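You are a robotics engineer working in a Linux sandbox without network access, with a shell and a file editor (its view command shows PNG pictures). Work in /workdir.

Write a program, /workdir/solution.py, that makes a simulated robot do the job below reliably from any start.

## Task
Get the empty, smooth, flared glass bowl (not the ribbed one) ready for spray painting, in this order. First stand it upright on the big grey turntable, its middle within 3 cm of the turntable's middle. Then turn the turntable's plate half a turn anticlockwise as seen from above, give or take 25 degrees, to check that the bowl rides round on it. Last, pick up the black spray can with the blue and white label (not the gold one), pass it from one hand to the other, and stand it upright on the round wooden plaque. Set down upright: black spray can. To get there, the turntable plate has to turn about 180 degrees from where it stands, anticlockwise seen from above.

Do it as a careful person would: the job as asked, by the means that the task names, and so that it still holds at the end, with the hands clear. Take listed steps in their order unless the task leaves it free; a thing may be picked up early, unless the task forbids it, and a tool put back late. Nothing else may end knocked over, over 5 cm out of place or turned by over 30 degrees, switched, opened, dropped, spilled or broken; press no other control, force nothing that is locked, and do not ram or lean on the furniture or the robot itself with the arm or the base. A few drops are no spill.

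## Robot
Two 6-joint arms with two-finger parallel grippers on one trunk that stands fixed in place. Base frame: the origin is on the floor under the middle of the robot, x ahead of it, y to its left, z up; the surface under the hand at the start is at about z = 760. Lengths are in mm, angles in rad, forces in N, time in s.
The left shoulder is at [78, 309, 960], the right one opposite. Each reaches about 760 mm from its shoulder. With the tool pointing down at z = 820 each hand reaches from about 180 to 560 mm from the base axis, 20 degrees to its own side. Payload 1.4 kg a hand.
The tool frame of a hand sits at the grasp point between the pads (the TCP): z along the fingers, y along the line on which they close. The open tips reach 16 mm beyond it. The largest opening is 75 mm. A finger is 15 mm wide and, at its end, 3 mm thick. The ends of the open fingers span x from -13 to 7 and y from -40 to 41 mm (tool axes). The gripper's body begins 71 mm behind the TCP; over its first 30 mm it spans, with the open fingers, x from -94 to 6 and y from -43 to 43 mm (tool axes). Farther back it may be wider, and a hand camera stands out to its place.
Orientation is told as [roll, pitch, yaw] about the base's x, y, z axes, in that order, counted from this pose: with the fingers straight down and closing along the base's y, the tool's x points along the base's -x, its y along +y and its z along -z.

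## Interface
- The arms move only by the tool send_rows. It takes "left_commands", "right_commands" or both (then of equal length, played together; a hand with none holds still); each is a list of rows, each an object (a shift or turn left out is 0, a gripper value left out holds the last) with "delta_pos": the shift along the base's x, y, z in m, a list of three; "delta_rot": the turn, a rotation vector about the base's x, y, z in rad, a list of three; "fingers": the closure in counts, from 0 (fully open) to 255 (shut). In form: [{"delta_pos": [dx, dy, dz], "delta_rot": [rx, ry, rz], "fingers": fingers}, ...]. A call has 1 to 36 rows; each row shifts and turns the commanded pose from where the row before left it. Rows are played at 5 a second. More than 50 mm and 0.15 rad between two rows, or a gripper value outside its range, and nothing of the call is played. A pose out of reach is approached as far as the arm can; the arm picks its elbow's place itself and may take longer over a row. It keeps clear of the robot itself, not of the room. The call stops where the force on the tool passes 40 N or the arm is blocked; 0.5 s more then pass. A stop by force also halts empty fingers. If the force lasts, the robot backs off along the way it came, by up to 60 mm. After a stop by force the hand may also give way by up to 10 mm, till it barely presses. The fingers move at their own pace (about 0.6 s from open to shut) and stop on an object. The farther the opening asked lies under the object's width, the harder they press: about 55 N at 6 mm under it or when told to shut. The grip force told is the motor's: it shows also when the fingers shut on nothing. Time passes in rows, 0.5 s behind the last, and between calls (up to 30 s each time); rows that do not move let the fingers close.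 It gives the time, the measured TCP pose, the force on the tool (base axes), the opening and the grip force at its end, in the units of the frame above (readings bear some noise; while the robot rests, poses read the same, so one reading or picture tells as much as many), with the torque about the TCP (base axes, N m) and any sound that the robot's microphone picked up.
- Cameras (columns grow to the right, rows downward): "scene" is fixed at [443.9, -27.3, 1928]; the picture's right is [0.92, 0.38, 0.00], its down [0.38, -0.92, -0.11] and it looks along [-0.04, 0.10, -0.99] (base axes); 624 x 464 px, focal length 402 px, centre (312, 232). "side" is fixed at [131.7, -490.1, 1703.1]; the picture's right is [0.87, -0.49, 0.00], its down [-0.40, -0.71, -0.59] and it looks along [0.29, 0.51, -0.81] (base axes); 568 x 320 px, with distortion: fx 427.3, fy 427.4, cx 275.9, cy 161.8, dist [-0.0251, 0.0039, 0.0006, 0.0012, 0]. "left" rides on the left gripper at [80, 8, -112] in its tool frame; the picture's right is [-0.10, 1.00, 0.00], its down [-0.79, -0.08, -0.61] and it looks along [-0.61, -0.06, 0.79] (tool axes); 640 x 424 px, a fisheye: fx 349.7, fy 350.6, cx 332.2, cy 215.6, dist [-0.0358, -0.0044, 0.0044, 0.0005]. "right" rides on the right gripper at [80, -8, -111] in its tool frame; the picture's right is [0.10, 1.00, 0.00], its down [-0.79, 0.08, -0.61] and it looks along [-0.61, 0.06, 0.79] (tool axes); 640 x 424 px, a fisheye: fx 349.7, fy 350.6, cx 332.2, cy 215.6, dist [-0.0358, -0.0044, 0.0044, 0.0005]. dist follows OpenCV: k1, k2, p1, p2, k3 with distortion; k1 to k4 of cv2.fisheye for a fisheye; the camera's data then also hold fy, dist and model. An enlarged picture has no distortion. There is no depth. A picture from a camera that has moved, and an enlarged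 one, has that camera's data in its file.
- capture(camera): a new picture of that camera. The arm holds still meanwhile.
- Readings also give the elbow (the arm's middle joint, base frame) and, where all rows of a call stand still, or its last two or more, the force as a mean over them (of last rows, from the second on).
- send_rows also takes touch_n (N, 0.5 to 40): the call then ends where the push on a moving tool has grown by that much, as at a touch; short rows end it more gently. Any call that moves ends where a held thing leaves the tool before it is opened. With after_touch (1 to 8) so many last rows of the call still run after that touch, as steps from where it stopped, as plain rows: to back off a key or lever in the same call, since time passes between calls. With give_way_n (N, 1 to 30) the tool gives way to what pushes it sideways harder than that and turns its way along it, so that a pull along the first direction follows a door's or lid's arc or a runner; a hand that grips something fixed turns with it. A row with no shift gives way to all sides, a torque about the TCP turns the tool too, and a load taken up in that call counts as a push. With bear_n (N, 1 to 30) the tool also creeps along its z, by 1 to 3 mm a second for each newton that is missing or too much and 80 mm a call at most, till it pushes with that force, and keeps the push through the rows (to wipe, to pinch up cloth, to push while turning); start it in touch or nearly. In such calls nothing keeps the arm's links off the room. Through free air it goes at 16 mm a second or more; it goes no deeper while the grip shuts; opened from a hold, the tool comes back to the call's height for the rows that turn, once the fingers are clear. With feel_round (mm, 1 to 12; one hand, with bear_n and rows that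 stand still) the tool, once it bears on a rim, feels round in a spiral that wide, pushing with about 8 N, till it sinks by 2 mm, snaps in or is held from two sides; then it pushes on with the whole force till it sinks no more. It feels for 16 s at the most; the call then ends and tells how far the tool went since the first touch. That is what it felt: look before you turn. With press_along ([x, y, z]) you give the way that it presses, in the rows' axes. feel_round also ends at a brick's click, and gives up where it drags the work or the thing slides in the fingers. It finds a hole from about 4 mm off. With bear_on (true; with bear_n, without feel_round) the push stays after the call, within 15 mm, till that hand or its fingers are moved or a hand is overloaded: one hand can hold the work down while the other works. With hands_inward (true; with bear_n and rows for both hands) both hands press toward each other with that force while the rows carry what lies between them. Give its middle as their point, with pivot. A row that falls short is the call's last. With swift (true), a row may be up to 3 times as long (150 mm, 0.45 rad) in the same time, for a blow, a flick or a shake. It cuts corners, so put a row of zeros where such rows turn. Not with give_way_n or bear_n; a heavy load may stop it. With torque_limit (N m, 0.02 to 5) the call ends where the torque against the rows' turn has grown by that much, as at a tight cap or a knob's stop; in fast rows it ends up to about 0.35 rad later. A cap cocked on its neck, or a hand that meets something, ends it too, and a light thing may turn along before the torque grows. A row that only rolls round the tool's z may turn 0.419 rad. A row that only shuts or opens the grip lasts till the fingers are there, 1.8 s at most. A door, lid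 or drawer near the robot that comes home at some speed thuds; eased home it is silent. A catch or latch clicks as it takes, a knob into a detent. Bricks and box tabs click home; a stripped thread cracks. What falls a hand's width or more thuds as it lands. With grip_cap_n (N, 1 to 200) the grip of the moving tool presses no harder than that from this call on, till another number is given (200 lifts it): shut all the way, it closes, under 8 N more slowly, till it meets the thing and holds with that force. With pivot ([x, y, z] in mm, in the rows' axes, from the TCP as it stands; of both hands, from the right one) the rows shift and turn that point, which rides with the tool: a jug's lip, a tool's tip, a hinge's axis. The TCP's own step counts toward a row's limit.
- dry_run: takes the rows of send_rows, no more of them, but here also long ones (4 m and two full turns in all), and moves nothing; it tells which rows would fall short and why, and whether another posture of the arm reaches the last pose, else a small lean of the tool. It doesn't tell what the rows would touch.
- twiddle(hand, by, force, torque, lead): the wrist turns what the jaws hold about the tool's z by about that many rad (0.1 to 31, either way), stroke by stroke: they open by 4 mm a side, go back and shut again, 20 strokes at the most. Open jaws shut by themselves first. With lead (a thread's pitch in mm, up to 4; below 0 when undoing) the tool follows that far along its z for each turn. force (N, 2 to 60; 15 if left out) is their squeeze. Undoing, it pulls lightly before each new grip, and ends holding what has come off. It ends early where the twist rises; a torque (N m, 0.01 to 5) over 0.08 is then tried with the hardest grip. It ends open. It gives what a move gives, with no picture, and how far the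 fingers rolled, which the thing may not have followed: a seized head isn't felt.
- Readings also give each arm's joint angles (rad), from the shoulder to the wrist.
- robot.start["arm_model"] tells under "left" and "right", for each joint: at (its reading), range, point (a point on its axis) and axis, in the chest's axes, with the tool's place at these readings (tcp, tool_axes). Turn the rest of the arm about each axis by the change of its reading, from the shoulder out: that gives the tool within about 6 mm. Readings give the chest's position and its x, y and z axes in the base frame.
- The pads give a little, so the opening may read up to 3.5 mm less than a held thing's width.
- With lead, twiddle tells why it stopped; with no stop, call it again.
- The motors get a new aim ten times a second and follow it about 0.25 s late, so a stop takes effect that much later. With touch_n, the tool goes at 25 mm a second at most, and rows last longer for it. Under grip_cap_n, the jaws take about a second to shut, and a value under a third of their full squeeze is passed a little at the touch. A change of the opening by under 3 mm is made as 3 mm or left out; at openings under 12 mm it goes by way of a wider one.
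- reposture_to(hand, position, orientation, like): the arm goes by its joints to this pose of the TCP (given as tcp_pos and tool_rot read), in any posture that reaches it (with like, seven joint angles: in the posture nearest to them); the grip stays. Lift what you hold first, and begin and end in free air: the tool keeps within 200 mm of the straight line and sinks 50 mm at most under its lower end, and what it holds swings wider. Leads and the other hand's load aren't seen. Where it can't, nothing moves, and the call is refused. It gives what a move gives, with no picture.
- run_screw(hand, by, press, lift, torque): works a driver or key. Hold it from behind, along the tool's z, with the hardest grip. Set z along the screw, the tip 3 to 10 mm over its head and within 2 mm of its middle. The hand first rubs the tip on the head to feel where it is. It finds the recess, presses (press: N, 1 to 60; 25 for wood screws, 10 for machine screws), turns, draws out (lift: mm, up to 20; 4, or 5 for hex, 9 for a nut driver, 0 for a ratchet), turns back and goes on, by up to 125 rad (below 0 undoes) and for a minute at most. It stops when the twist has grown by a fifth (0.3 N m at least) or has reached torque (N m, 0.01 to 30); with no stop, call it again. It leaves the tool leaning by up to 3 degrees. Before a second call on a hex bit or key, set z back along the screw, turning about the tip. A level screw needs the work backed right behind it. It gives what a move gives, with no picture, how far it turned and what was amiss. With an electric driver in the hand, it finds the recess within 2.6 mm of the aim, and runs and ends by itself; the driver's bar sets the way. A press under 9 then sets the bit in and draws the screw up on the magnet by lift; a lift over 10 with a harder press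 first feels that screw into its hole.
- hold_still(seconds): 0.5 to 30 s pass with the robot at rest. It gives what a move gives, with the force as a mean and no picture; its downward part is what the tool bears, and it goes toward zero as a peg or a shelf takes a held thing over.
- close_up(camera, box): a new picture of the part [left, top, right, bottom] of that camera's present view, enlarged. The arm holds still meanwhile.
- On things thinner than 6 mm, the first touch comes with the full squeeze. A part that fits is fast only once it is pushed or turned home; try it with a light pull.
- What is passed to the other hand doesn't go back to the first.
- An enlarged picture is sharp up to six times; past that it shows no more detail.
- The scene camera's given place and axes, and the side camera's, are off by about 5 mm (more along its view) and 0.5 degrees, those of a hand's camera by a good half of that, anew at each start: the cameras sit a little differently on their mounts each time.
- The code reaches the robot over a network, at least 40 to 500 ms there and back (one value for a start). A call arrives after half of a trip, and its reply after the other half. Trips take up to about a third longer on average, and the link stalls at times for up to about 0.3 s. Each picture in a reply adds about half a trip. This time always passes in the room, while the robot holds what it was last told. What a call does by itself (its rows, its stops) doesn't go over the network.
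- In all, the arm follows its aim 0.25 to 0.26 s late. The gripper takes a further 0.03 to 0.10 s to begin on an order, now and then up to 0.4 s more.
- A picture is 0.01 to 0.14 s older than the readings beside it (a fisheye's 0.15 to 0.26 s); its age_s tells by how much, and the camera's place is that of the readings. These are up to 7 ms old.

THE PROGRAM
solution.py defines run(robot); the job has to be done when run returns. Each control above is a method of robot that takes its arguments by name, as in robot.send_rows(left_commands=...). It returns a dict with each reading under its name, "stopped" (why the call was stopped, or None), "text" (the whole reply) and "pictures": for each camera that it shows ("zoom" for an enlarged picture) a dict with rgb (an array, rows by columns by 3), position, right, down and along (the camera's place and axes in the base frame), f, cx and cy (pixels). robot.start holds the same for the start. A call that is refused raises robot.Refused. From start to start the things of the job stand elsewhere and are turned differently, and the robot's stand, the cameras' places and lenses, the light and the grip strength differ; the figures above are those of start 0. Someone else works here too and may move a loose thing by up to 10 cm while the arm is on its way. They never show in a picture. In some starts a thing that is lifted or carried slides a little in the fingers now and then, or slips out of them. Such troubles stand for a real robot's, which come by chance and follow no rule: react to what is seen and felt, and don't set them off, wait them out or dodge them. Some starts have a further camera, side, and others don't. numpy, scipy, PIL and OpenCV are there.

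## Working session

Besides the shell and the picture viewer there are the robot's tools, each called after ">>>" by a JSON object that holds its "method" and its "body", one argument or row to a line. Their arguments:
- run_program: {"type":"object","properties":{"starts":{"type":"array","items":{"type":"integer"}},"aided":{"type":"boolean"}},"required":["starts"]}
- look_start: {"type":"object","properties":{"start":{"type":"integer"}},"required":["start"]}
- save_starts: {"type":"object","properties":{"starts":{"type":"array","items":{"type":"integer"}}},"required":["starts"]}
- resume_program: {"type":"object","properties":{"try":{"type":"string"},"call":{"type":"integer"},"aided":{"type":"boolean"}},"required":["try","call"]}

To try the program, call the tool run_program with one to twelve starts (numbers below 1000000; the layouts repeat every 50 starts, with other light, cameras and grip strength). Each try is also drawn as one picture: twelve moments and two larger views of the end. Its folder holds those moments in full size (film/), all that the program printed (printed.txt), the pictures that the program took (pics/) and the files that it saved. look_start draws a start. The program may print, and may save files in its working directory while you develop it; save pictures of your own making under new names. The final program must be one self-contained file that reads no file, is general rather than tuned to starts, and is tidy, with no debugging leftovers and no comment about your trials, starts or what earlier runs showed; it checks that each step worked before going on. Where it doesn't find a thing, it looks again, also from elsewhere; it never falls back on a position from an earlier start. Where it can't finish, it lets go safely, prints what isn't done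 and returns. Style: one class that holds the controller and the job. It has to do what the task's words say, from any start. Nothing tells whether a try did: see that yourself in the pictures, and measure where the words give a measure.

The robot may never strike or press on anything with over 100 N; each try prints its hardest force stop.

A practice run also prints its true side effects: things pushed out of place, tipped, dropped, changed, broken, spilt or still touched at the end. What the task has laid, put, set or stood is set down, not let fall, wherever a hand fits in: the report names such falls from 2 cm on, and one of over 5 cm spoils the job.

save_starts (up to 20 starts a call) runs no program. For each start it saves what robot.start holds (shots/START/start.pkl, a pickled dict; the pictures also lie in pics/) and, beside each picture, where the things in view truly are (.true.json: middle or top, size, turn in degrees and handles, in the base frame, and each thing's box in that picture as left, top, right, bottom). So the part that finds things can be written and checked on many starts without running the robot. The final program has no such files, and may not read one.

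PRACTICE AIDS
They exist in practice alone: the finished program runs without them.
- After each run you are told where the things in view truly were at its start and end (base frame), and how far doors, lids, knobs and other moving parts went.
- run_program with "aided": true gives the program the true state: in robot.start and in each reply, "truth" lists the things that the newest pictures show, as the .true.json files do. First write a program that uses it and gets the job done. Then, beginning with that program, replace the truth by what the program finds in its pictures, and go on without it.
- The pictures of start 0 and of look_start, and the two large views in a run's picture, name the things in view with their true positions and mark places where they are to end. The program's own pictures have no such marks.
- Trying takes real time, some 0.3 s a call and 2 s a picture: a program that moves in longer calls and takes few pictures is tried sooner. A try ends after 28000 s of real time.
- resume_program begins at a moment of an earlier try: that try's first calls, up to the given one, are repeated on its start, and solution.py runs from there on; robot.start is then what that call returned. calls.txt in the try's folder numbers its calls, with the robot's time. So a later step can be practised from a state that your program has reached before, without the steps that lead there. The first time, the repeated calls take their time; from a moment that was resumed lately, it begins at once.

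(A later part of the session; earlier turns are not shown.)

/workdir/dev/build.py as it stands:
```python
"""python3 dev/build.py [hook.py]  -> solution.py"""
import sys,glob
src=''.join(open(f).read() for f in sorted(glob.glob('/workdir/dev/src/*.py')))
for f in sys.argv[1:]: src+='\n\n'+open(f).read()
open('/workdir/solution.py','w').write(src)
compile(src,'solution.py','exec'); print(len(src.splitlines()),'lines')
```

>>> {"method": "run_program", "body": {
  "starts": [131,132,133,134,135,137,138,139,183,184,185,186]
}}

```text
start 131: the program ran to its end; ended at 436 s after 223 calls; force stops 0; side effects: none; picture: runs/040_start131/film.png
truly, at the start (base frame, mm): flared bowl middle [674.0, 7.0, 807.0], turned 91.0 degrees; turntable top [628.0, -242.0, 786.0], turned -90.0 degrees; turntable plate middle [628.0, -242.0, 782.0], turned to 0.0 degrees (shut 0.0, open 360.0); black spray paint can middle [392.0, 184.0, 873.0], turned 80.0 degrees; round wooden plaque middle [436.0, -210.0, 766.0], turned 178.0 degrees; black can trigger middle [387.0, 154.0, 960.0], turned to -0.0 degrees (shut 0.0, open 17.0); ribbed bowl middle [638.0, 302.0, 804.0], turned -90.0 degrees; bag of wooden balls middle [646.0, 322.0, 776.0], its own corners [[580.0, 280.0, 774.0], [643.0, 245.0, 770.0], [707.0, 353.0, 802.0], [643.0, 389.0, 805.0]], 86% lying open
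truly, at the end (base frame, mm): flared bowl middle [630.0, -241.0, 833.0], turned -89.0 degrees; turntable top [628.0, -242.0, 786.0], turned 90.0 degrees; turntable plate middle [628.0, -242.0, 782.0], turned to 179.8 degrees (shut 0.0, open 360.0); black spray paint can middle [430.0, -209.0, 885.0], turned 60.0 degrees; round wooden plaque middle [436.0, -210.0, 766.0], turned 178.0 degrees
truly, parts that move: turntable plate turns from 0 (shut) to 360 (open) degrees: 0 at the start, -0.6 to 179.8 on the way, 179.8 at the end; black can trigger turns from 0 (shut) to 17 (open) degrees: -0 at the start, -0 to -0 on the way, -0 at the end; outlet switch turns from -14 (shut) to 14 (open) degrees: 14 at the start, 14 to 14 on the way, 14 at the end; loaded glue stick slides from 0 (shut) to 100 (open) mm: 30 at the start, 30 to 30 on the way, 30 at the end; wire stand turns from 0 (shut) to 60 (open) degrees: -0 at the start, -0 to -0 on the way, -0 at the end; glue gun trigger turns from 0 (shut) to 18 (open) degrees: -0 at the start, -0 to -0 on the way, -0 at the end
Done.

start 132: the program ran to its end; ended at 416 s after 226 calls; force stops 0; side effects: none; picture: runs/040_start132/film.png
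truly, at the start (base frame, mm): flared bowl middle [587.0, 84.0, 807.0], turned 169.0 degrees; turntable top [578.0, -192.0, 786.0], turned -90.0 degrees; turntable plate middle [578.0, -192.0, 782.0], turned to 0.0 degrees (shut 0.0, open 360.0); black spray paint can middle [278.0, 133.0, 873.0], turned 133.0 degrees; round wooden plaque middle [393.0, -218.0, 766.0], turned 69.0 degrees; black can trigger middle [299.0, 110.0, 960.0], turned to -0.0 degrees (shut 0.0, open 17.0); ribbed bowl middle [588.0, 352.0, 804.0], turned -90.0 degrees; bag of wooden balls middle [596.0, 372.0, 776.0], its own corners [[530.0, 330.0, 774.0], [593.0, 295.0, 770.0], [657.0, 403.0, 802.0], [593.0, 439.0, 805.0]], 86% lying open
truly, at the end (base frame, mm): flared bowl middle [579.0, -192.0, 833.0], turned -12.0 degrees; turntable top [578.0, -192.0, 786.0], turned 90.0 degrees; turntable plate middle [578.0, -192.0, 782.0], turned to 179.6 degrees (shut 0.0, open 360.0); black spray paint can middle [395.0, -215.0, 885.0], turned 82.0 degrees; round wooden plaque middle [393.0, -218.0, 766.0], turned 69.0 degrees; black can trigger middle [391.0, -245.0, 972.0], turned to -0.0 degrees (shut 0.0, open 17.0)
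truly, parts that move: turntable plate turns from 0 (shut) to 360 (open) degrees: 0 at the start, -0.4 to 179.8 on the way, 179.6 at the end; black can trigger turns from 0 (shut) to 17 (open) degrees: -0 at the start, -0 to -0 on the way, -0 at the end; outlet switch turns from -14 (shut) to 14 (open) degrees: 14 at the start, 14 to 14 on the way, 14 at the end; wire stand turns from 0 (shut) to 60 (open) degrees: -0 at the start, -0 to -0 on the way, -0 at the end; glue gun trigger turns from 0 (shut) to 18 (open) degrees: -0 at the start, -0 to -0 on the way, -0 at the end; loaded glue stick slides from 0 (shut) to 100 (open) mm: 30 at the start, 30 to 30 on the way, 30 at the end
Done.

start 133: the program ran to its end; ended at 420 s after 227 calls; force stops 0; side effects: none; picture: runs/040_start133/film.png
truly, at the start (base frame, mm): flared bowl middle [666.0, 174.0, 807.0], turned 90.0 degrees; turntable top [628.0, -142.0, 786.0], turned -90.0 degrees; turntable plate middle [628.0, -142.0, 782.0], turned to 0.0 degrees (shut 0.0, open 360.0); black spray paint can middle [332.0, 148.0, 873.0], turned -180.0 degrees; round wooden plaque middle [345.0, -5.0, 766.0], turned 62.0 degrees; black can trigger middle [363.0, 148.0, 960.0], turned to -0.0 degrees (shut 0.0, open 17.0); ribbed bowl middle [638.0, 402.0, 804.0], turned -90.0 degrees; bag of wooden balls middle [646.0, 422.0, 776.0], its own corners [[580.0, 380.0, 774.0], [643.0, 345.0, 770.0], [707.0, 453.0, 802.0], [643.0, 489.0, 805.0]], 86% lying open
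truly, at the end (base frame, mm): flared bowl middle [635.0, -147.0, 833.0], turned -119.0 degrees; turntable top [628.0, -142.0, 786.0], turned 92.0 degrees; turntable plate middle [628.0, -142.0, 782.0], turned to 182.0 degrees (shut 0.0, open 360.0); black spray paint can middle [343.0, -6.0, 885.0], turned -149.0 degrees; round wooden plaque middle [345.0, -5.0, 766.0], turned 62.0 degrees
truly, parts that move: turntable plate turns from 0 (shut) to 360 (open) degrees: 0 at the start, 0 to 182 on the way, 182 at the end; black can trigger turns from 0 (shut) to 17 (open) degrees: -0 at the start, -0 to -0 on the way, -0 at the end; wire stand turns from 0 (shut) to 60 (open) degrees: -0 at the start, -0 to -0 on the way, -0 at the end; loaded glue stick slides from 0 (shut) to 100 (open) mm: 30 at the start, 30 to 30 on the way, 30 at the end; glue gun trigger turns from 0 (shut) to 18 (open) degrees: -0 at the start, -0 to -0 on the way, -0 at the end; outlet switch turns from -14 (shut) to 14 (open) degrees: 14 at the start, 14 to 14 on the way, 14 at the end
Done.

start 134: the program ran to its end; ended at 433 s after 221 calls; force stops 0; side effects: none; picture: runs/040_start134/film.png
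truly, at the start (base frame, mm): flared bowl middle [616.0, 67.0, 807.0], turned -19.0 degrees; turntable top [628.0, -192.0, 786.0], turned -90.0 degrees; turntable plate middle [628.0, -192.0, 782.0], turned to 0.0 degrees (shut 0.0, open 360.0); black spray paint can middle [456.0, 245.0, 873.0], turned 106.0 degrees; round wooden plaque middle [355.0, -108.0, 766.0], turned 41.0 degrees; black can trigger middle [464.0, 215.0, 960.0], turned to -0.0 degrees (shut 0.0, open 17.0); ribbed bowl middle [638.0, 352.0, 804.0], turned -90.0 degrees
truly, at the end (base frame, mm): flared bowl middle [636.0, -187.0, 833.0], turned 161.0 degrees; turntable top [628.0, -192.0, 786.0], turned 90.0 degrees; turntable plate middle [628.0, -192.0, 782.0], turned to 179.7 degrees (shut 0.0, open 360.0); black spray paint can middle [347.0, -111.0, 885.0], turned 60.0 degrees; round wooden plaque middle [355.0, -108.0, 766.0], turned 41.0 degrees
truly, parts that move: turntable plate turns from 0 (shut) to 360 (open) degrees: 0 at the start, -2.7 to 179.7 on the way, 179.7 at the end; black can trigger turns from 0 (shut) to 17 (open) degrees: -0 at the start, -0 to -0 on the way, -0 at the end; outlet switch turns from -14 (shut) to 14 (open) degrees: 14 at the start, 14 to 14 on the way, 14 at the end; wire stand turns from 0 (shut) to 60 (open) degrees: -0 at the start, -0 to -0 on the way, -0 at the end; glue gun trigger turns from 0 (shut) to 18 (open) degrees: -0 at the start, -0 to -0 on the way, -0 at the end; loaded glue stick slides from 0 (shut) to 100 (open) mm: 30 at the start, 30 to 30 on the way, 30 at the end
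Done.

start 135: the program ran to its end; ended at 540 s after 282 calls; force stops 0; side effects: none; picture: runs/040_start135/film.png
truly, at the start (base frame, mm): flared bowl middle [686.0, 146.0, 807.0], turned 5.0 degrees; turntable top [728.0, -142.0, 786.0], turned -90.0 degrees; turntable plate middle [728.0, -142.0, 782.0], turned to 0.0 degrees (shut 0.0, open 360.0); black spray paint can middle [427.0, 236.0, 873.0], turned 135.0 degrees; round wooden plaque middle [518.0, -174.0, 766.0], turned -90.0 degrees; black can trigger middle [449.0, 214.0, 960.0], turned to -0.0 degrees (shut 0.0, open 17.0)
truly, at the end (base frame, mm): flared bowl middle [731.0, -139.0, 833.0], turned -171.0 degrees; turntable top [728.0, -142.0, 786.0], turned 92.0 degrees; turntable plate middle [728.0, -142.0, 782.0], turned to 181.7 degrees (shut 0.0, open 360.0); black spray paint can middle [522.0, -178.0, 885.0], turned 162.0 degrees; round wooden plaque middle [518.0, -174.0, 766.0], turned -90.0 degrees
truly, parts that move: turntable plate turns from 0 (shut) to 360 (open) degrees: 0 at the start, -0.2 to 181.7 on the way, 181.7 at the end; black can trigger turns from 0 (shut) to 17 (open) degrees: -0 at the start, -0 to -0 on the way, -0 at the end; outlet switch turns from -14 (shut) to 14 (open) degrees: 14 at the start, 14 to 14 on the way, 14 at the end; wire stand turns from 0 (shut) to 60 (open) degrees: -0 at the start, -0 to -0 on the way, -0 at the end; glue gun trigger turns from 0 (shut) to 18 (open) degrees: -0 at the start, -0 to -0 on the way, -0 at the end; loaded glue stick slides from 0 (shut) to 100 (open) mm: 30 at the start, 30 to 30 on the way, 30 at the end
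Done.

start 137: the program ran to its end; ended at 392 s after 221 calls; force stops 0; side effects: none; picture: runs/040_start137/film.png
truly, at the start (base frame, mm): flared bowl middle [640.0, 144.0, 807.0], turned 171.0 degrees; turntable top [628.0, -142.0, 786.0], turned -90.0 degrees; turntable plate middle [628.0, -142.0, 782.0], turned to 0.0 degrees (shut 0.0, open 360.0); black spray paint can middle [362.0, 114.0, 873.0], turned 41.0 degrees; round wooden plaque middle [452.0, -159.0, 766.0], turned 95.0 degrees; black can trigger middle [339.0, 94.0, 960.0], turned to -0.0 degrees (shut 0.0, open 17.0); ribbed bowl middle [638.0, 402.0, 804.0], turned -90.0 degrees; bag of wooden balls middle [646.0, 422.0, 776.0], its own corners [[580.0, 380.0, 774.0], [643.0, 345.0, 770.0], [707.0, 453.0, 802.0], [643.0, 489.0, 805.0]], 86% lying open
truly, at the end (base frame, mm): flared bowl middle [632.0, -138.0, 833.0], turned -35.0 degrees; turntable top [628.0, -142.0, 786.0], turned 84.0 degrees; turntable plate middle [628.0, -142.0, 782.0], turned to 174.4 degrees (shut 0.0, open 360.0); black spray paint can middle [440.0, -167.0, 886.0], turned 30.0 degrees; round wooden plaque middle [452.0, -159.0, 766.0], turned 95.0 degrees
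truly, parts that move: turntable plate turns from 0 (shut) to 360 (open) degrees: 0 at the start, -0.1 to 174.4 on the way, 174.4 at the end; black can trigger turns from 0 (shut) to 17 (open) degrees: -0 at the start, -0 to -0 on the way, -0 at the end; outlet switch turns from -14 (shut) to 14 (open) degrees: 14 at the start, 14 to 14 on the way, 14 at the end; loaded glue stick slides from 0 (shut) to 100 (open) mm: 30 at the start, 30 to 30 on the way, 30 at the end; glue gun trigger turns from 0 (shut) to 18 (open) degrees: -0 at the start, -0 to -0 on the way, -0 at the end; wire stand turns from 0 (shut) to 60 (open) degrees: -0 at the start, -0 to -0 on the way, -0 at the end; desk fan speed dial turns from 0 (shut) to 120 (open) degrees: 0 at the start, 0 to 0 on the way, 0 at the end
Done.

start 138: the program ran to its end; ended at 422 s after 228 calls; force stops 0; side effects: none; picture: runs/040_start138/film.png
truly, at the start (base frame, mm): flared bowl middle [688.0, 1.0, 807.0], turned 127.0 degrees; turntable top [556.0, -191.0, 786.0], turned -135.0 degrees; turntable plate middle [556.0, -191.0, 782.0], turned to 0.0 degrees (shut 0.0, open 360.0); black spray paint can middle [759.0, 299.0, 873.0], turned -23.0 degrees; round wooden plaque middle [376.0, -13.0, 766.0], turned -44.0 degrees; sanding block middle [255.0, -375.0, 775.0], turned -60.0 degrees; outlet switch middle [397.0, -412.0, 798.0], turned to 14.0 degrees (shut -14.0, open 14.0); art brush middle [233.0, -445.0, 764.0], turned -47.0 degrees; glue gun plug middle [453.0, -467.0, 801.0], turned -135.0 degrees; art brush middle [209.0, -470.0, 764.0], turned -43.0 degrees
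truly, at the end (base frame, mm): flared bowl middle [568.0, -186.0, 833.0], turned -53.0 degrees; turntable top [556.0, -191.0, 786.0], turned 46.0 degrees; turntable plate middle [556.0, -191.0, 782.0], turned to 180.6 degrees (shut 0.0, open 360.0); black spray paint can middle [378.0, -10.0, 885.0], turned -77.0 degrees; round wooden plaque middle [376.0, -13.0, 766.0], turned -44.0 degrees; brush pot middle [226.0, -594.0, 809.0], turned -135.0 degrees; art brush middle [209.0, -470.0, 764.0], turned -43.0 degrees; art brush middle [233.0, -445.0, 764.0], turned -47.0 degrees; desk fan vanes middle [466.0, -685.0, 1025.0], turned to 0.0 degrees (shut 0.0, open 180.0); sanding block middle [255.0, -375.0, 775.0], turned -60.0 degrees; lid middle [149.0, -926.0, 979.0], turned -125.0 degrees; outlet switch middle [397.0, -412.0, 798.0], turned to 14.0 degrees (shut -14.0, open 14.0); wood stain tin middle [149.0, -926.0, 918.0], turned -125.0 degrees; glue gun plug middle [453.0, -467.0, 801.0], turned -135.0 degrees; desk fan middle [459.0, -726.0, 959.0], turned 170.0 degrees
truly, parts that move: turntable plate turns from 0 (shut) to 360 (open) degrees: 0 at the start, -1.1 to 182.9 on the way, 180.6 at the end; outlet switch turns from -14 (shut) to 14 (open) degrees: 14 at the start, 14 to 14 on the way, 14 at the end; desk fan vanes turns from 0 (shut) to 180 (open) degrees: 0 at the start, 0 to 0 on the way, 0 at the end; black can trigger turns from 0 (shut) to 17 (open) degrees: -0 at the start, -0 to -0 on the way, -0 at the end; loaded glue stick slides from 0 (shut) to 100 (open) mm: 30 at the start, 30 to 30 on the way, 30 at the end; glue gun trigger turns from 0 (shut) to 18 (open) degrees: -0 at the start, -0 to -0 on the way, -0 at the end; desk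 fan speed dial turns from 0 (shut) to 120 (open) degrees: 0 at the start, 0 to 0 on the way, 0 at the end; wire stand turns from 0 (shut) to 60 (open) degrees: -0 at the start, -0 to -0 on the way, -0 at the end
Done.

start 139: the program ran to its end; ended at 479 s after 269 calls; force stops 0; side effects: none; picture: runs/040_start139/film.png
truly, at the start (base frame, mm): flared bowl middle [744.0, -58.0, 807.0], turned -156.0 degrees; turntable top [556.0, -262.0, 786.0], turned -135.0 degrees; turntable plate middle [556.0, -262.0, 782.0], turned to 0.0 degrees (shut 0.0, open 360.0); black spray paint can middle [565.0, 241.0, 873.0], turned 113.0 degrees; round wooden plaque middle [386.0, -21.0, 766.0], turned 171.0 degrees; black can trigger middle [577.0, 213.0, 960.0], turned to -0.0 degrees (shut 0.0, open 17.0); sanding block middle [255.0, -445.0, 775.0], turned -60.0 degrees; outlet switch middle [397.0, -483.0, 798.0], turned to 14.0 degrees (shut -14.0, open 14.0); art brush middle [233.0, -516.0, 764.0], turned -47.0 degrees
truly, at the end (base frame, mm): flared bowl middle [559.0, -262.0, 833.0], turned 23.0 degrees; turntable top [556.0, -262.0, 786.0], turned 46.0 degrees; turntable plate middle [556.0, -262.0, 782.0], turned to 180.7 degrees (shut 0.0, open 360.0); black spray paint can middle [384.0, -22.0, 885.0], turned 74.0 degrees; round wooden plaque middle [386.0, -21.0, 766.0], turned 171.0 degrees; brush pot middle [226.0, -665.0, 809.0], turned -135.0 degrees; art brush middle [209.0, -541.0, 764.0], turned -43.0 degrees; art brush middle [233.0, -516.0, 764.0], turned -47.0 degrees; sanding block middle [255.0, -445.0, 775.0], turned -60.0 degrees; desk fan vanes middle [466.0, -756.0, 1025.0], turned to 0.0 degrees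 (shut 0.0, open 180.0); outlet switch middle [397.0, -483.0, 798.0], turned to 14.0 degrees (shut -14.0, open 14.0); glue gun plug middle [453.0, -537.0, 801.0], turned -135.0 degrees
truly, parts that move: turntable plate turns from 0 (shut) to 360 (open) degrees: 0 at the start, -4.1 to 182.6 on the way, 180.7 at the end; black can trigger turns from 0 (shut) to 17 (open) degrees: -0 at the start, -0 to -0 on the way, -0 at the end; outlet switch turns from -14 (shut) to 14 (open) degrees: 14 at the start, 14 to 14 on the way, 14 at the end; desk fan vanes turns from 0 (shut) to 180 (open) degrees: 0 at the start, 0 to 0 on the way, 0 at the end; wire stand turns from 0 (shut) to 60 (open) degrees: -0 at the start, -0 to -0 on the way, -0 at the end; loaded glue stick slides from 0 (shut) to 100 (open) mm: 30 at the start, 30 to 30 on the way, 30 at the end; glue gun trigger turns from 0 (shut) to 18 (open) degrees: -0 at the start, -0 to -0 on the way, -0 at the end; desk fan speed dial turns from 0 (shut) to 120 (open) degrees: 0 at the start, 0 to 0 on the way, 0 at the end
Setback: the right arm is held back.
Setback: the right arm is held back.
Done.

start 183: the program ran to its end; ended at 439 s after 231 calls; force stops 0; side effects: none; picture: runs/040_start183/film.png
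truly, at the start (base frame, mm): flared bowl middle [666.0, 174.0, 807.0], turned 91.0 degrees; turntable top [628.0, -142.0, 786.0], turned -90.0 degrees; turntable plate middle [628.0, -142.0, 782.0], turned to 0.0 degrees (shut 0.0, open 360.0); black spray paint can middle [332.0, 148.0, 873.0], turned -180.0 degrees; round wooden plaque middle [345.0, -5.0, 766.0], turned 62.0 degrees; black can trigger middle [363.0, 148.0, 960.0], turned to -0.0 degrees (shut 0.0, open 17.0); ribbed bowl middle [638.0, 402.0, 804.0], turned -90.0 degrees; bag of wooden balls middle [646.0, 423.0, 776.0], its own corners [[580.0, 380.0, 774.0], [643.0, 345.0, 770.0], [707.0, 453.0, 802.0], [643.0, 489.0, 805.0]], 86% lying open
truly, at the end (base frame, mm): flared bowl middle [631.0, -147.0, 833.0], turned -95.0 degrees; turntable top [628.0, -142.0, 786.0], turned 87.0 degrees; turntable plate middle [628.0, -142.0, 782.0], turned to 177.3 degrees (shut 0.0, open 360.0); black spray paint can middle [349.0, -2.0, 885.0], turned -153.0 degrees; round wooden plaque middle [345.0, -5.0, 766.0], turned 62.0 degrees
truly, parts that move: turntable plate turns from 0 (shut) to 360 (open) degrees: 0 at the start, 0 to 177.3 on the way, 177.3 at the end; black can trigger turns from 0 (shut) to 17 (open) degrees: -0 at the start, -0 to -0 on the way, -0 at the end; outlet switch turns from -14 (shut) to 14 (open) degrees: 14 at the start, 14 to 14 on the way, 14 at the end; wire stand turns from 0 (shut) to 60 (open) degrees: -0 at the start, -0 to -0 on the way, -0 at the end; glue gun trigger turns from 0 (shut) to 18 (open) degrees: -0 at the start, -0 to -0 on the way, -0 at the end; loaded glue stick slides from 0 (shut) to 100 (open) mm: 30 at the start, 30 to 30 on the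 way, 30 at the end
Done.

start 184: the program ran to its end; ended at 387 s after 218 calls; force stops 0; side effects: none; picture: runs/040_start184/film.png
truly, at the start (base frame, mm): flared bowl middle [616.0, 67.0, 807.0], turned -19.0 degrees; turntable top [628.0, -192.0, 786.0], turned -90.0 degrees; turntable plate middle [628.0, -192.0, 782.0], turned to 0.0 degrees (shut 0.0, open 360.0); black spray paint can middle [456.0, 245.0, 873.0], turned 106.0 degrees; round wooden plaque middle [355.0, -108.0, 766.0], turned 41.0 degrees; black can trigger middle [464.0, 215.0, 960.0], turned to -0.0 degrees (shut 0.0, open 17.0); painting turntable middle [628.0, -192.0, 768.0], turned -90.0 degrees; ribbed bowl middle [638.0, 352.0, 804.0], turned -90.0 degrees; bag of wooden balls middle [646.0, 372.0, 776.0], its own corners [[580.0, 330.0, 774.0], [643.0, 295.0, 770.0], [707.0, 403.0, 802.0], [643.0, 439.0, 805.0]], 86% lying open
truly, at the end (base frame, mm): flared bowl middle [630.0, -193.0, 833.0], turned 161.0 degrees; turntable top [628.0, -192.0, 786.0], turned 90.0 degrees; turntable plate middle [628.0, -192.0, 782.0], turned to 180.3 degrees (shut 0.0, open 360.0); black spray paint can middle [344.0, -108.0, 885.0], turned 60.0 degrees; round wooden plaque middle [355.0, -108.0, 766.0], turned 41.0 degrees
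truly, parts that move: turntable plate turns from 0 (shut) to 360 (open) degrees: 0 at the start, -4 to 180.3 on the way, 180.3 at the end; black can trigger turns from 0 (shut) to 17 (open) degrees: -0 at the start, -0 to -0 on the way, -0 at the end; wire stand turns from 0 (shut) to 60 (open) degrees: -0 at the start, -0 to -0 on the way, -0 at the end; glue gun trigger turns from 0 (shut) to 18 (open) degrees: -0 at the start, -0 to -0 on the way, -0 at the end; loaded glue stick slides from 0 (shut) to 100 (open) mm: 30 at the start, 30 to 30 on the way, 30 at the end; outlet switch turns from -14 (shut) to 14 (open) degrees: 14 at the start, 14 to 14 on the way, 14 at the end
Done.

start 185: the program ran to its end; ended at 498 s after 277 calls; force stops 0; side effects: none; picture: runs/040_start185/film.png
truly, at the start (base frame, mm): flared bowl middle [686.0, 146.0, 807.0], turned 5.0 degrees; turntable top [728.0, -142.0, 786.0], turned -90.0 degrees; turntable plate middle [728.0, -142.0, 782.0], turned to 0.0 degrees (shut 0.0, open 360.0); black spray paint can middle [427.0, 236.0, 873.0], turned 135.0 degrees; round wooden plaque middle [518.0, -174.0, 766.0], turned -90.0 degrees; black can trigger middle [449.0, 214.0, 960.0], turned to -0.0 degrees (shut 0.0, open 17.0)
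truly, at the end (base frame, mm): flared bowl middle [729.0, -139.0, 833.0], turned -176.0 degrees; turntable top [728.0, -142.0, 786.0], turned 90.0 degrees; turntable plate middle [728.0, -142.0, 782.0], turned to 180.3 degrees (shut 0.0, open 360.0); black spray paint can middle [520.0, -176.0, 885.0], turned 77.0 degrees; round wooden plaque middle [518.0, -174.0, 766.0], turned -90.0 degrees
truly, parts that move: turntable plate turns from 0 (shut) to 360 (open) degrees: 0 at the start, 0 to 180.3 on the way, 180.3 at the end; black can trigger turns from 0 (shut) to 17 (open) degrees: -0 at the start, -0 to -0 on the way, -0 at the end; outlet switch turns from -14 (shut) to 14 (open) degrees: 14 at the start, 14 to 14 on the way, 14 at the end; wire stand turns from 0 (shut) to 60 (open) degrees: -0 at the start, -0 to -0 on the way, -0 at the end; glue gun trigger turns from 0 (shut) to 18 (open) degrees: -0 at the start, -0 to -0 on the way, -0 at the end; loaded glue stick slides from 0 (shut) to 100 (open) mm: 30 at the start, 30 to 30 on the way, 30 at the end
Done.

start 186: the program ran to its end; ended at 430 s after 225 calls; force stops 0; side effects: none; picture: runs/040_start186/film.png
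truly, at the start (base frame, mm): flared bowl middle [687.0, -21.0, 807.0], turned -147.0 degrees; turntable top [556.0, -191.0, 786.0], turned -135.0 degrees; turntable plate middle [556.0, -191.0, 782.0], turned to 0.0 degrees (shut 0.0, open 360.0); black spray paint can middle [515.0, 226.0, 873.0], turned 156.0 degrees; round wooden plaque middle [408.0, 33.0, 766.0], turned -108.0 degrees; black can trigger middle [543.0, 214.0, 960.0], turned to -0.0 degrees (shut 0.0, open 17.0); sanding block middle [255.0, -375.0, 775.0], turned -60.0 degrees; outlet switch middle [397.0, -412.0, 798.0], turned to 14.0 degrees (shut -14.0, open 14.0); art brush middle [233.0, -445.0, 764.0], turned -47.0 degrees; glue gun plug middle [453.0, -467.0, 801.0], turned -135.0 degrees; art brush middle [209.0, -470.0, 764.0], turned -43.0 degrees
truly, at the end (base frame, mm): flared bowl middle [564.0, -194.0, 833.0], turned 22.0 degrees; turntable top [556.0, -191.0, 786.0], turned 47.0 degrees; turntable plate middle [556.0, -191.0, 782.0], turned to 181.6 degrees (shut 0.0, open 360.0); black spray paint can middle [407.0, 35.0, 885.0], turned 106.0 degrees; round wooden plaque middle [408.0, 34.0, 766.0], turned -108.0 degrees; brush pot middle [226.0, -594.0, 809.0], turned -135.0 degrees; art brush middle [209.0, -470.0, 764.0], turned -43.0 degrees; art brush middle [233.0, -445.0, 764.0], turned -47.0 degrees; desk fan vanes middle [466.0, -685.0, 1025.0], turned to 0.0 degrees (shut 0.0, open 180.0); sanding block middle [255.0, -375.0, 775.0], turned -60.0 degrees; lid middle [149.0, -926.0, 979.0], turned -125.0 degrees; outlet switch middle [397.0, -412.0, 798.0], turned to 14.0 degrees (shut -14.0, open 14.0); glue gun plug middle [453.0, -467.0, 801.0], turned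 -135.0 degrees; wood stain tin middle [149.0, -926.0, 918.0], turned -125.0 degrees; desk fan middle [459.0, -726.0, 959.0], turned 170.0 degrees
truly, parts that move: turntable plate turns from 0 (shut) to 360 (open) degrees: 0 at the start, -1.9 to 181.6 on the way, 181.6 at the end; black can trigger turns from 0 (shut) to 17 (open) degrees: -0 at the start, -0 to -0 on the way, -0 at the end; outlet switch turns from -14 (shut) to 14 (open) degrees: 14 at the start, 14 to 14 on the way, 14 at the end; desk fan vanes turns from 0 (shut) to 180 (open) degrees: 0 at the start, 0 to 0 on the way, 0 at the end; wire stand turns from 0 (shut) to 60 (open) degrees: -0 at the start, -0 to -0 on the way, -0 at the end; loaded glue stick slides from 0 (shut) to 100 (open) mm: 30 at the start, 30 to 30 on the way, 30 at the end; glue gun trigger turns from 0 (shut) to 18 (open) degrees: -0 at the start, -0 to -0 on the way, -0 at the end; desk fan speed dial turns from 0 (shut) to 120 (open) degrees: 0 at the start, 0 to 0 on the way, 0 at the end
Done.
```

```bash
cd /workdir/runs/040_start139; ls; ls film | head -20; head -5 calls.txt | cut -c1-400; wc -l calls.txt; cut -c1-130 calls.txt | awk '{printf "%s | ", $0} NR%3==0{print ""}' | head -100
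```

```text
calls.txt
film
film.png
pics
printed.txt
solution.py
00_0s.png
01_22s.png
02_57s.png
03_85s.png
04_118s.png
05_139s.png
06_193s.png
07_236s.png
08_315s.png
09_391s.png
10_466s.png
11_479s.png
1 2.8 s send_rows
2 8.9 s send_rows
3 11.5 s send_rows
4 16.3 s send_rows
5 16.5 s capture
269 calls.txt
1 2.8 s send_rows | 2 8.9 s send_rows | 3 11.5 s send_rows | 
4 16.3 s send_rows | 5 16.5 s capture | 6 17.2 s close_up | 
7 17.8 s close_up | 8 19.1 s close_up | 9 20.7 s close_up | 
10 21.3 s close_up | 11 21.7 s close_up | 12 26.7 s send_rows | 
13 27.6 s send_rows | 14 27.8 s capture | 15 31.4 s send_rows | 
16 32.3 s send_rows | 17 32.5 s capture | 18 38.8 s send_rows | 
19 43.6 s send_rows | 20 44.6 s send_rows | 21 44.8 s capture | 
22 49.6 s send_rows | 23 50.5 s send_rows | 24 50.7 s capture | 
25 57.3 s send_rows | 26 59.7 s send_rows | 27 67.4 s send_rows | 
28 68.3 s send_rows | 29 68.5 s capture | 30 70.2 s send_rows | 
31 72.7 s send_rows | 32 73.7 s send_rows | 33 73.8 s capture | 
34 75.1 s send_rows | 35 78.0 s send_rows | 36 79.0 s send_rows | 
37 79.2 s capture | 38 80.6 s send_rows | 39 81.5 s send_rows | 
40 82.4 s send_rows | 41 84.5 s send_rows | 42 86.7 s send_rows | 
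43 89.7 s send_rows | 44 91.2 s send_rows | 45 92.2 s send_rows | 
46 92.4 s capture | 47 94.1 s send_rows | 48 97.0 s send_rows | 
49 98.3 s send_rows | 50 98.5 s capture | 51 98.8 s close_up | 
52 102.5 s send_rows | 53 104.2 s send_rows | 54 106.3 s send_rows | 
55 107.2 s send_rows | 56 107.4 s capture | 57 109.4 s send_rows | 
58 110.9 s send_rows | 59 112.2 s send_rows | 60 113.8 s send_rows | 
61 114.7 s send_rows | 62 114.9 s capture | 63 116.1 s send_rows | 
64 116.3 s capture | 65 117.8 s send_rows | 66 120.7 s send_rows | 
67 122.4 s send_rows | 68 124.1 s send_rows | 69 126.2 s send_rows | 
70 127.9 s send_rows | 71 131.4 s send_rows | 72 138.8 s send_rows | 
73 139.0 s capture | 74 139.3 s close_up | 75 139.8 s close_up | 
76 141.1 s close_up | 77 141.5 s close_up | 78 142.0 s close_up | 
79 148.9 s send_rows | 80 149.8 s send_rows | 81 150.1 s capture | 
82 153.1 s send_rows | 83 153.9 s send_rows | 84 154.2 s capture | 
85 157.5 s send_rows | 86 158.4 s send_rows | 87 158.6 s capture | 
88 160.9 s send_rows | 89 163.0 s send_rows | 90 165.9 s send_rows | 
91 168.6 s send_rows | 92 170.1 s send_rows | 93 171.0 s send_rows | 
94 171.3 s capture | 95 173.1 s send_rows | 96 173.3 s capture | 
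97 173.7 s close_up | 98 177.2 s send_rows | 99 178.1 s send_rows | 
100 178.3 s capture | 101 182.0 s send_rows | 102 182.9 s send_rows | 
103 183.1 s capture | 104 186.8 s send_rows | 105 187.7 s send_rows | 
106 187.9 s capture | 107 189.1 s send_rows | 108 189.3 s capture | 
109 190.8 s send_rows | 110 193.3 s send_rows | 111 195.0 s send_rows | 
112 196.7 s send_rows | 113 198.8 s send_rows | 114 200.5 s send_rows | 
115 204.0 s send_rows | 116 208.8 s send_rows | 117 209.0 s capture | 
118 209.3 s close_up | 119 209.7 s close_up | 120 211.0 s close_up | 
121 211.4 s close_up | 122 211.9 s close_up | 123 214.9 s send_rows | 
124 221.1 s send_rows | 125 222.1 s send_rows | 126 222.3 s capture | 
127 225.2 s send_rows | 128 227.5 s send_rows | 129 229.2 s send_rows | 
130 235.9 s send_rows | 131 242.0 s send_rows | 132 243.7 s send_rows | 
133 246.2 s send_rows | 134 251.7 s send_rows | 135 252.0 s capture | 
136 252.4 s close_up | 137 252.8 s close_up | 138 254.2 s close_up | 
139 254.6 s close_up | 140 255.1 s close_up | 141 257.7 s send_rows | 
142 264.7 s send_rows | 143 265.6 s send_rows | 144 265.8 s capture | 
145 268.7 s send_rows | 146 271.0 s send_rows | 147 272.7 s send_rows | 
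148 279.4 s send_rows | 149 285.7 s send_rows | 150 287.4 s send_rows | 
151 290.0 s send_rows | 152 297.3 s send_rows | 153 297.5 s capture | 
154 297.8 s close_up | 155 298.2 s close_up | 156 299.5 s close_up | 
157 299.9 s close_up | 158 300.3 s close_up | 159 302.7 s send_rows | 
160 308.5 s send_rows | 161 309.4 s send_rows | 162 309.6 s capture | 
163 312.4 s send_rows | 164 314.8 s send_rows | 165 316.5 s send_rows | 
166 320.2 s send_rows | 167 321.9 s send_rows | 168 324.4 s send_rows | 
169 329.9 s send_rows | 170 330.1 s capture | 171 330.4 s close_up | 
172 330.8 s close_up | 173 332.1 s close_up | 174 332.5 s close_up | 
175 332.9 s close_up | 176 344.1 s send_rows | 177 345.0 s send_rows | 
178 345.2 s capture | 179 346.7 s send_rows | 180 347.7 s send_rows | 
181 350.2 s send_rows | 182 351.1 s send_rows | 183 351.3 s capture | 
184 354.4 s send_rows | 185 355.3 s send_rows | 186 355.5 s capture | 
187 357.8 s send_rows | 188 359.5 s send_rows | 189 362.2 s send_rows | 
190 363.1 s send_rows | 191 363.3 s capture | 192 364.5 s send_rows | 
193 368.1 s send_rows | 194 369.0 s send_rows | 195 369.2 s capture | 
196 372.5 s send_rows | 197 373.4 s send_rows | 198 373.6 s capture | 
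199 376.9 s send_rows | 200 377.8 s send_rows | 201 378.0 s capture | 
202 381.2 s send_rows | 203 382.1 s send_rows | 204 382.3 s capture | 
205 384.7 s send_rows | 206 391.3 s send_rows | 207 392.2 s send_rows | 
208 392.4 s capture | 209 395.4 s send_rows | 210 396.3 s send_rows | 
211 396.6 s capture | 212 397.9 s send_rows | 213 398.8 s send_rows | 
214 401.5 s send_rows | 215 402.4 s send_rows | 216 402.6 s capture | 
217 403.9 s send_rows | 218 406.0 s send_rows | 219 407.7 s send_rows | 
220 409.4 s send_rows | 221 411.2 s send_rows | 222 412.9 s send_rows | 
223 414.6 s send_rows | 224 415.5 s send_rows | 225 415.7 s capture | 
226 417.2 s send_rows | 227 418.1 s send_rows | 228 420.6 s send_rows | 
229 421.6 s send_rows | 230 421.8 s capture | 231 423.0 s send_rows | 
232 423.9 s send_rows | 233 427.1 s send_rows | 234 434.6 s send_rows | 
235 437.9 s send_rows | 236 438.8 s send_rows | 237 439.1 s capture | 
238 439.6 s capture | 239 440.0 s close_up | 240 441.3 s send_rows | 
241 442.2 s send_rows | 242 442.4 s capture | 243 443.1 s capture | 
244 443.4 s close_up | 245 444.8 s send_rows | 246 444.9 s capture | 
247 447.6 s send_rows | 248 450.3 s send_rows | 249 452.0 s send_rows | 
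250 453.8 s send_rows | 251 455.7 s send_rows | 252 457.4 s send_rows | 
253 458.3 s send_rows | 254 458.5 s capture | 255 459.7 s send_rows | 
256 460.6 s send_rows | 257 463.1 s send_rows | 258 464.0 s send_rows | 
259 464.3 s capture | 260 465.5 s send_rows | 261 466.5 s send_rows | 
262 469.4 s send_rows | 263 475.8 s send_rows | 264 476.0 s capture | 
265 476.3 s close_up | 266 476.8 s close_up | 267 478.0 s close_up | 
268 478.4 s close_up | 269 478.9 s close_up | 
```

View /workdir/runs/040_start139/film.png

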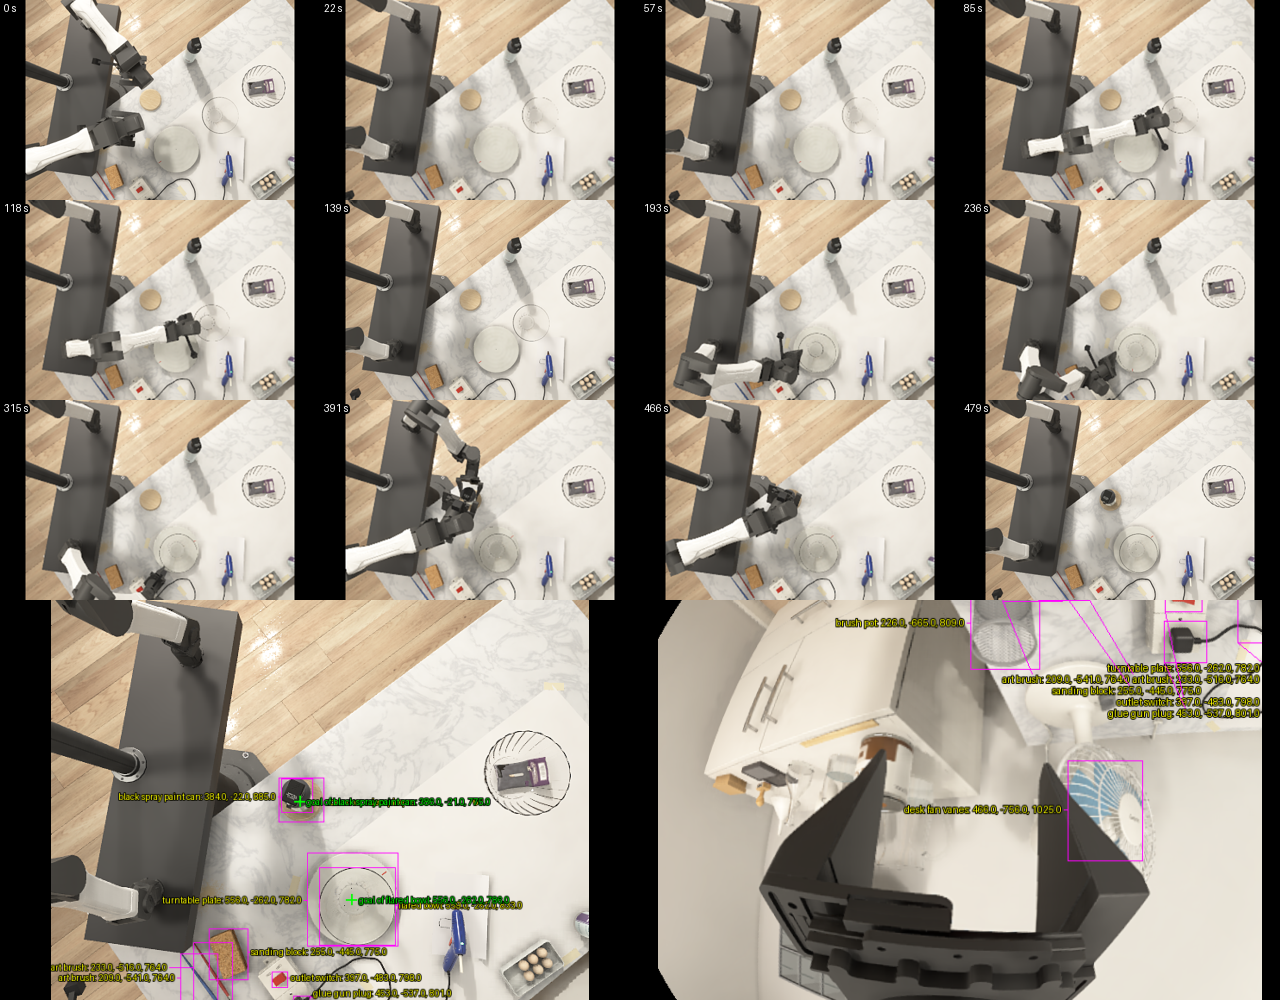

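```bash
cd /workdir/dev; python3 build.py hook.py
```

```text
1683 lines
```

>>> {"method": "run_program", "body": {
  "starts": [139,189],
  "aided": true
}}

```text
start 139: the program ran to its end; ended at 415 s after 228 calls; force stops 0; side effects: none; picture: runs/041_start139/film.png
truly, at the start (base frame, mm): flared bowl middle [744.0, -58.0, 807.0], turned -156.0 degrees; turntable top [556.0, -262.0, 786.0], turned -135.0 degrees; turntable plate middle [556.0, -262.0, 782.0], turned to 0.0 degrees (shut 0.0, open 360.0); black spray paint can middle [565.0, 241.0, 873.0], turned 113.0 degrees; round wooden plaque middle [386.0, -21.0, 766.0], turned 171.0 degrees; black can trigger middle [577.0, 213.0, 960.0], turned to -0.0 degrees (shut 0.0, open 17.0); sanding block middle [255.0, -445.0, 775.0], turned -60.0 degrees; outlet switch middle [397.0, -483.0, 798.0], turned to 14.0 degrees (shut -14.0, open 14.0); art brush middle [233.0, -516.0, 764.0], turned -47.0 degrees
truly, at the end (base frame, mm): flared bowl middle [561.0, -261.0, 833.0], turned 7.0 degrees; turntable top [556.0, -262.0, 786.0], turned 46.0 degrees; turntable plate middle [556.0, -262.0, 782.0], turned to 180.7 degrees (shut 0.0, open 360.0); black spray paint can middle [379.0, -19.0, 885.0], turned 74.0 degrees; round wooden plaque middle [386.0, -21.0, 766.0], turned 171.0 degrees; brush pot middle [226.0, -665.0, 809.0], turned -135.0 degrees; art brush middle [209.0, -541.0, 764.0], turned -43.0 degrees; art brush middle [233.0, -516.0, 764.0], turned -47.0 degrees; sanding block middle [255.0, -445.0, 775.0], turned -60.0 degrees; desk fan vanes middle [466.0, -756.0, 1025.0], turned to 0.0 degrees (shut 0.0, open 180.0); outlet switch middle [397.0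, -483.0, 798.0], turned to 14.0 degrees (shut -14.0, open 14.0); glue gun plug middle [453.0, -537.0, 801.0], turned -135.0 degrees
truly, parts that move: turntable plate turns from 0 (shut) to 360 (open) degrees: 0 at the start, -1.1 to 182.2 on the way, 180.7 at the end; black can trigger turns from 0 (shut) to 17 (open) degrees: -0 at the start, -0 to -0 on the way, -0 at the end; outlet switch turns from -14 (shut) to 14 (open) degrees: 14 at the start, 14 to 14 on the way, 14 at the end; desk fan vanes turns from 0 (shut) to 180 (open) degrees: 0 at the start, 0 to 0 on the way, 0 at the end; wire stand turns from 0 (shut) to 60 (open) degrees: -0 at the start, -0 to -0 on the way, -0 at the end; loaded glue stick slides from 0 (shut) to 100 (open) mm: 30 at the start, 30 to 30 on the way, 30 at the end; glue gun trigger turns from 0 (shut) to 18 (open) degrees: -0 at the start, -0 to -0 on the way, -0 at the end; desk fan speed dial turns from 0 (shut) to 120 (open) degrees: 0 at the start, 0 to 0 on the way, 0 at the end
Done.

start 189: the program ran to its end; ended at 357 s after 200 calls; force stops 0; side effects: none; picture: runs/041_start189/film.png
truly, at the start (base frame, mm): flared bowl middle [744.0, -58.0, 807.0], turned -156.0 degrees; turntable top [556.0, -262.0, 786.0], turned -135.0 degrees; turntable plate middle [556.0, -262.0, 782.0], turned to 0.0 degrees (shut 0.0, open 360.0); black spray paint can middle [565.0, 241.0, 873.0], turned 113.0 degrees; round wooden plaque middle [386.0, -21.0, 766.0], turned 171.0 degrees; black can trigger middle [577.0, 213.0, 960.0], turned to -0.0 degrees (shut 0.0, open 17.0); sanding block middle [255.0, -445.0, 775.0], turned -60.0 degrees; outlet switch middle [397.0, -482.0, 798.0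], turned to 14.0 degrees (shut -14.0, open 14.0); art brush middle [233.0, -516.0, 764.0], turned -47.0 degrees
truly, at the end (base frame, mm): flared bowl middle [559.0, -262.0, 833.0], turned 0.0 degrees; turntable top [556.0, -262.0, 786.0], turned 37.0 degrees; turntable plate middle [556.0, -262.0, 782.0], turned to 171.8 degrees (shut 0.0, open 360.0); black spray paint can middle [383.0, -21.0, 885.0], turned 75.0 degrees; round wooden plaque middle [386.0, -21.0, 766.0], turned 171.0 degrees; brush pot middle [226.0, -665.0, 809.0], turned -135.0 degrees; art brush middle [209.0, -541.0, 764.0], turned -43.0 degrees; art brush middle [233.0, -516.0, 764.0], turned -47.0 degrees; sanding block middle [255.0, -445.0, 775.0], turned -60.0 degrees; desk fan vanes middle [466.0, -756.0, 1025.0], turned to 0.0 degrees (shut 0.0, open 180.0); outlet switch middle [397.0, -482.0, 798.0], turned to 14.0 degrees (shut -14.0, open 14.0); glue gun plug middle [453.0, -537.0, 801.0], turned -135.0 degrees
truly, parts that move: turntable plate turns from 0 (shut) to 360 (open) degrees: 0 at the start, -1.9 to 171.9 on the way, 171.8 at the end; black can trigger turns from 0 (shut) to 17 (open) degrees: -0 at the start, -0 to -0 on the way, -0 at the end; outlet switch turns from -14 (shut) to 14 (open) degrees: 14 at the start, 14 to 14 on the way, 14 at the end; desk fan vanes turns from 0 (shut) to 180 (open) degrees: 0 at the start, 0 to 0 on the way, 0 at the end; wire stand turns from 0 (shut) to 60 (open) degrees: -0 at the start, -0 to -0 on the way, -0 at the end; glue gun trigger turns from 0 (shut) to 18 (open) degrees: -0 at the start, -0 to -0 on the way, -0 at the end; loaded glue stick slides from 0 (shut) to 100 (open) mm: 30 at the start, 30 to 30 on the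 way, 30 at the end; desk fan speed dial turns from 0 (shut) to 120 (open) degrees: 0 at the start, 0 to 0 on the way, 0 at the end
Done.
```

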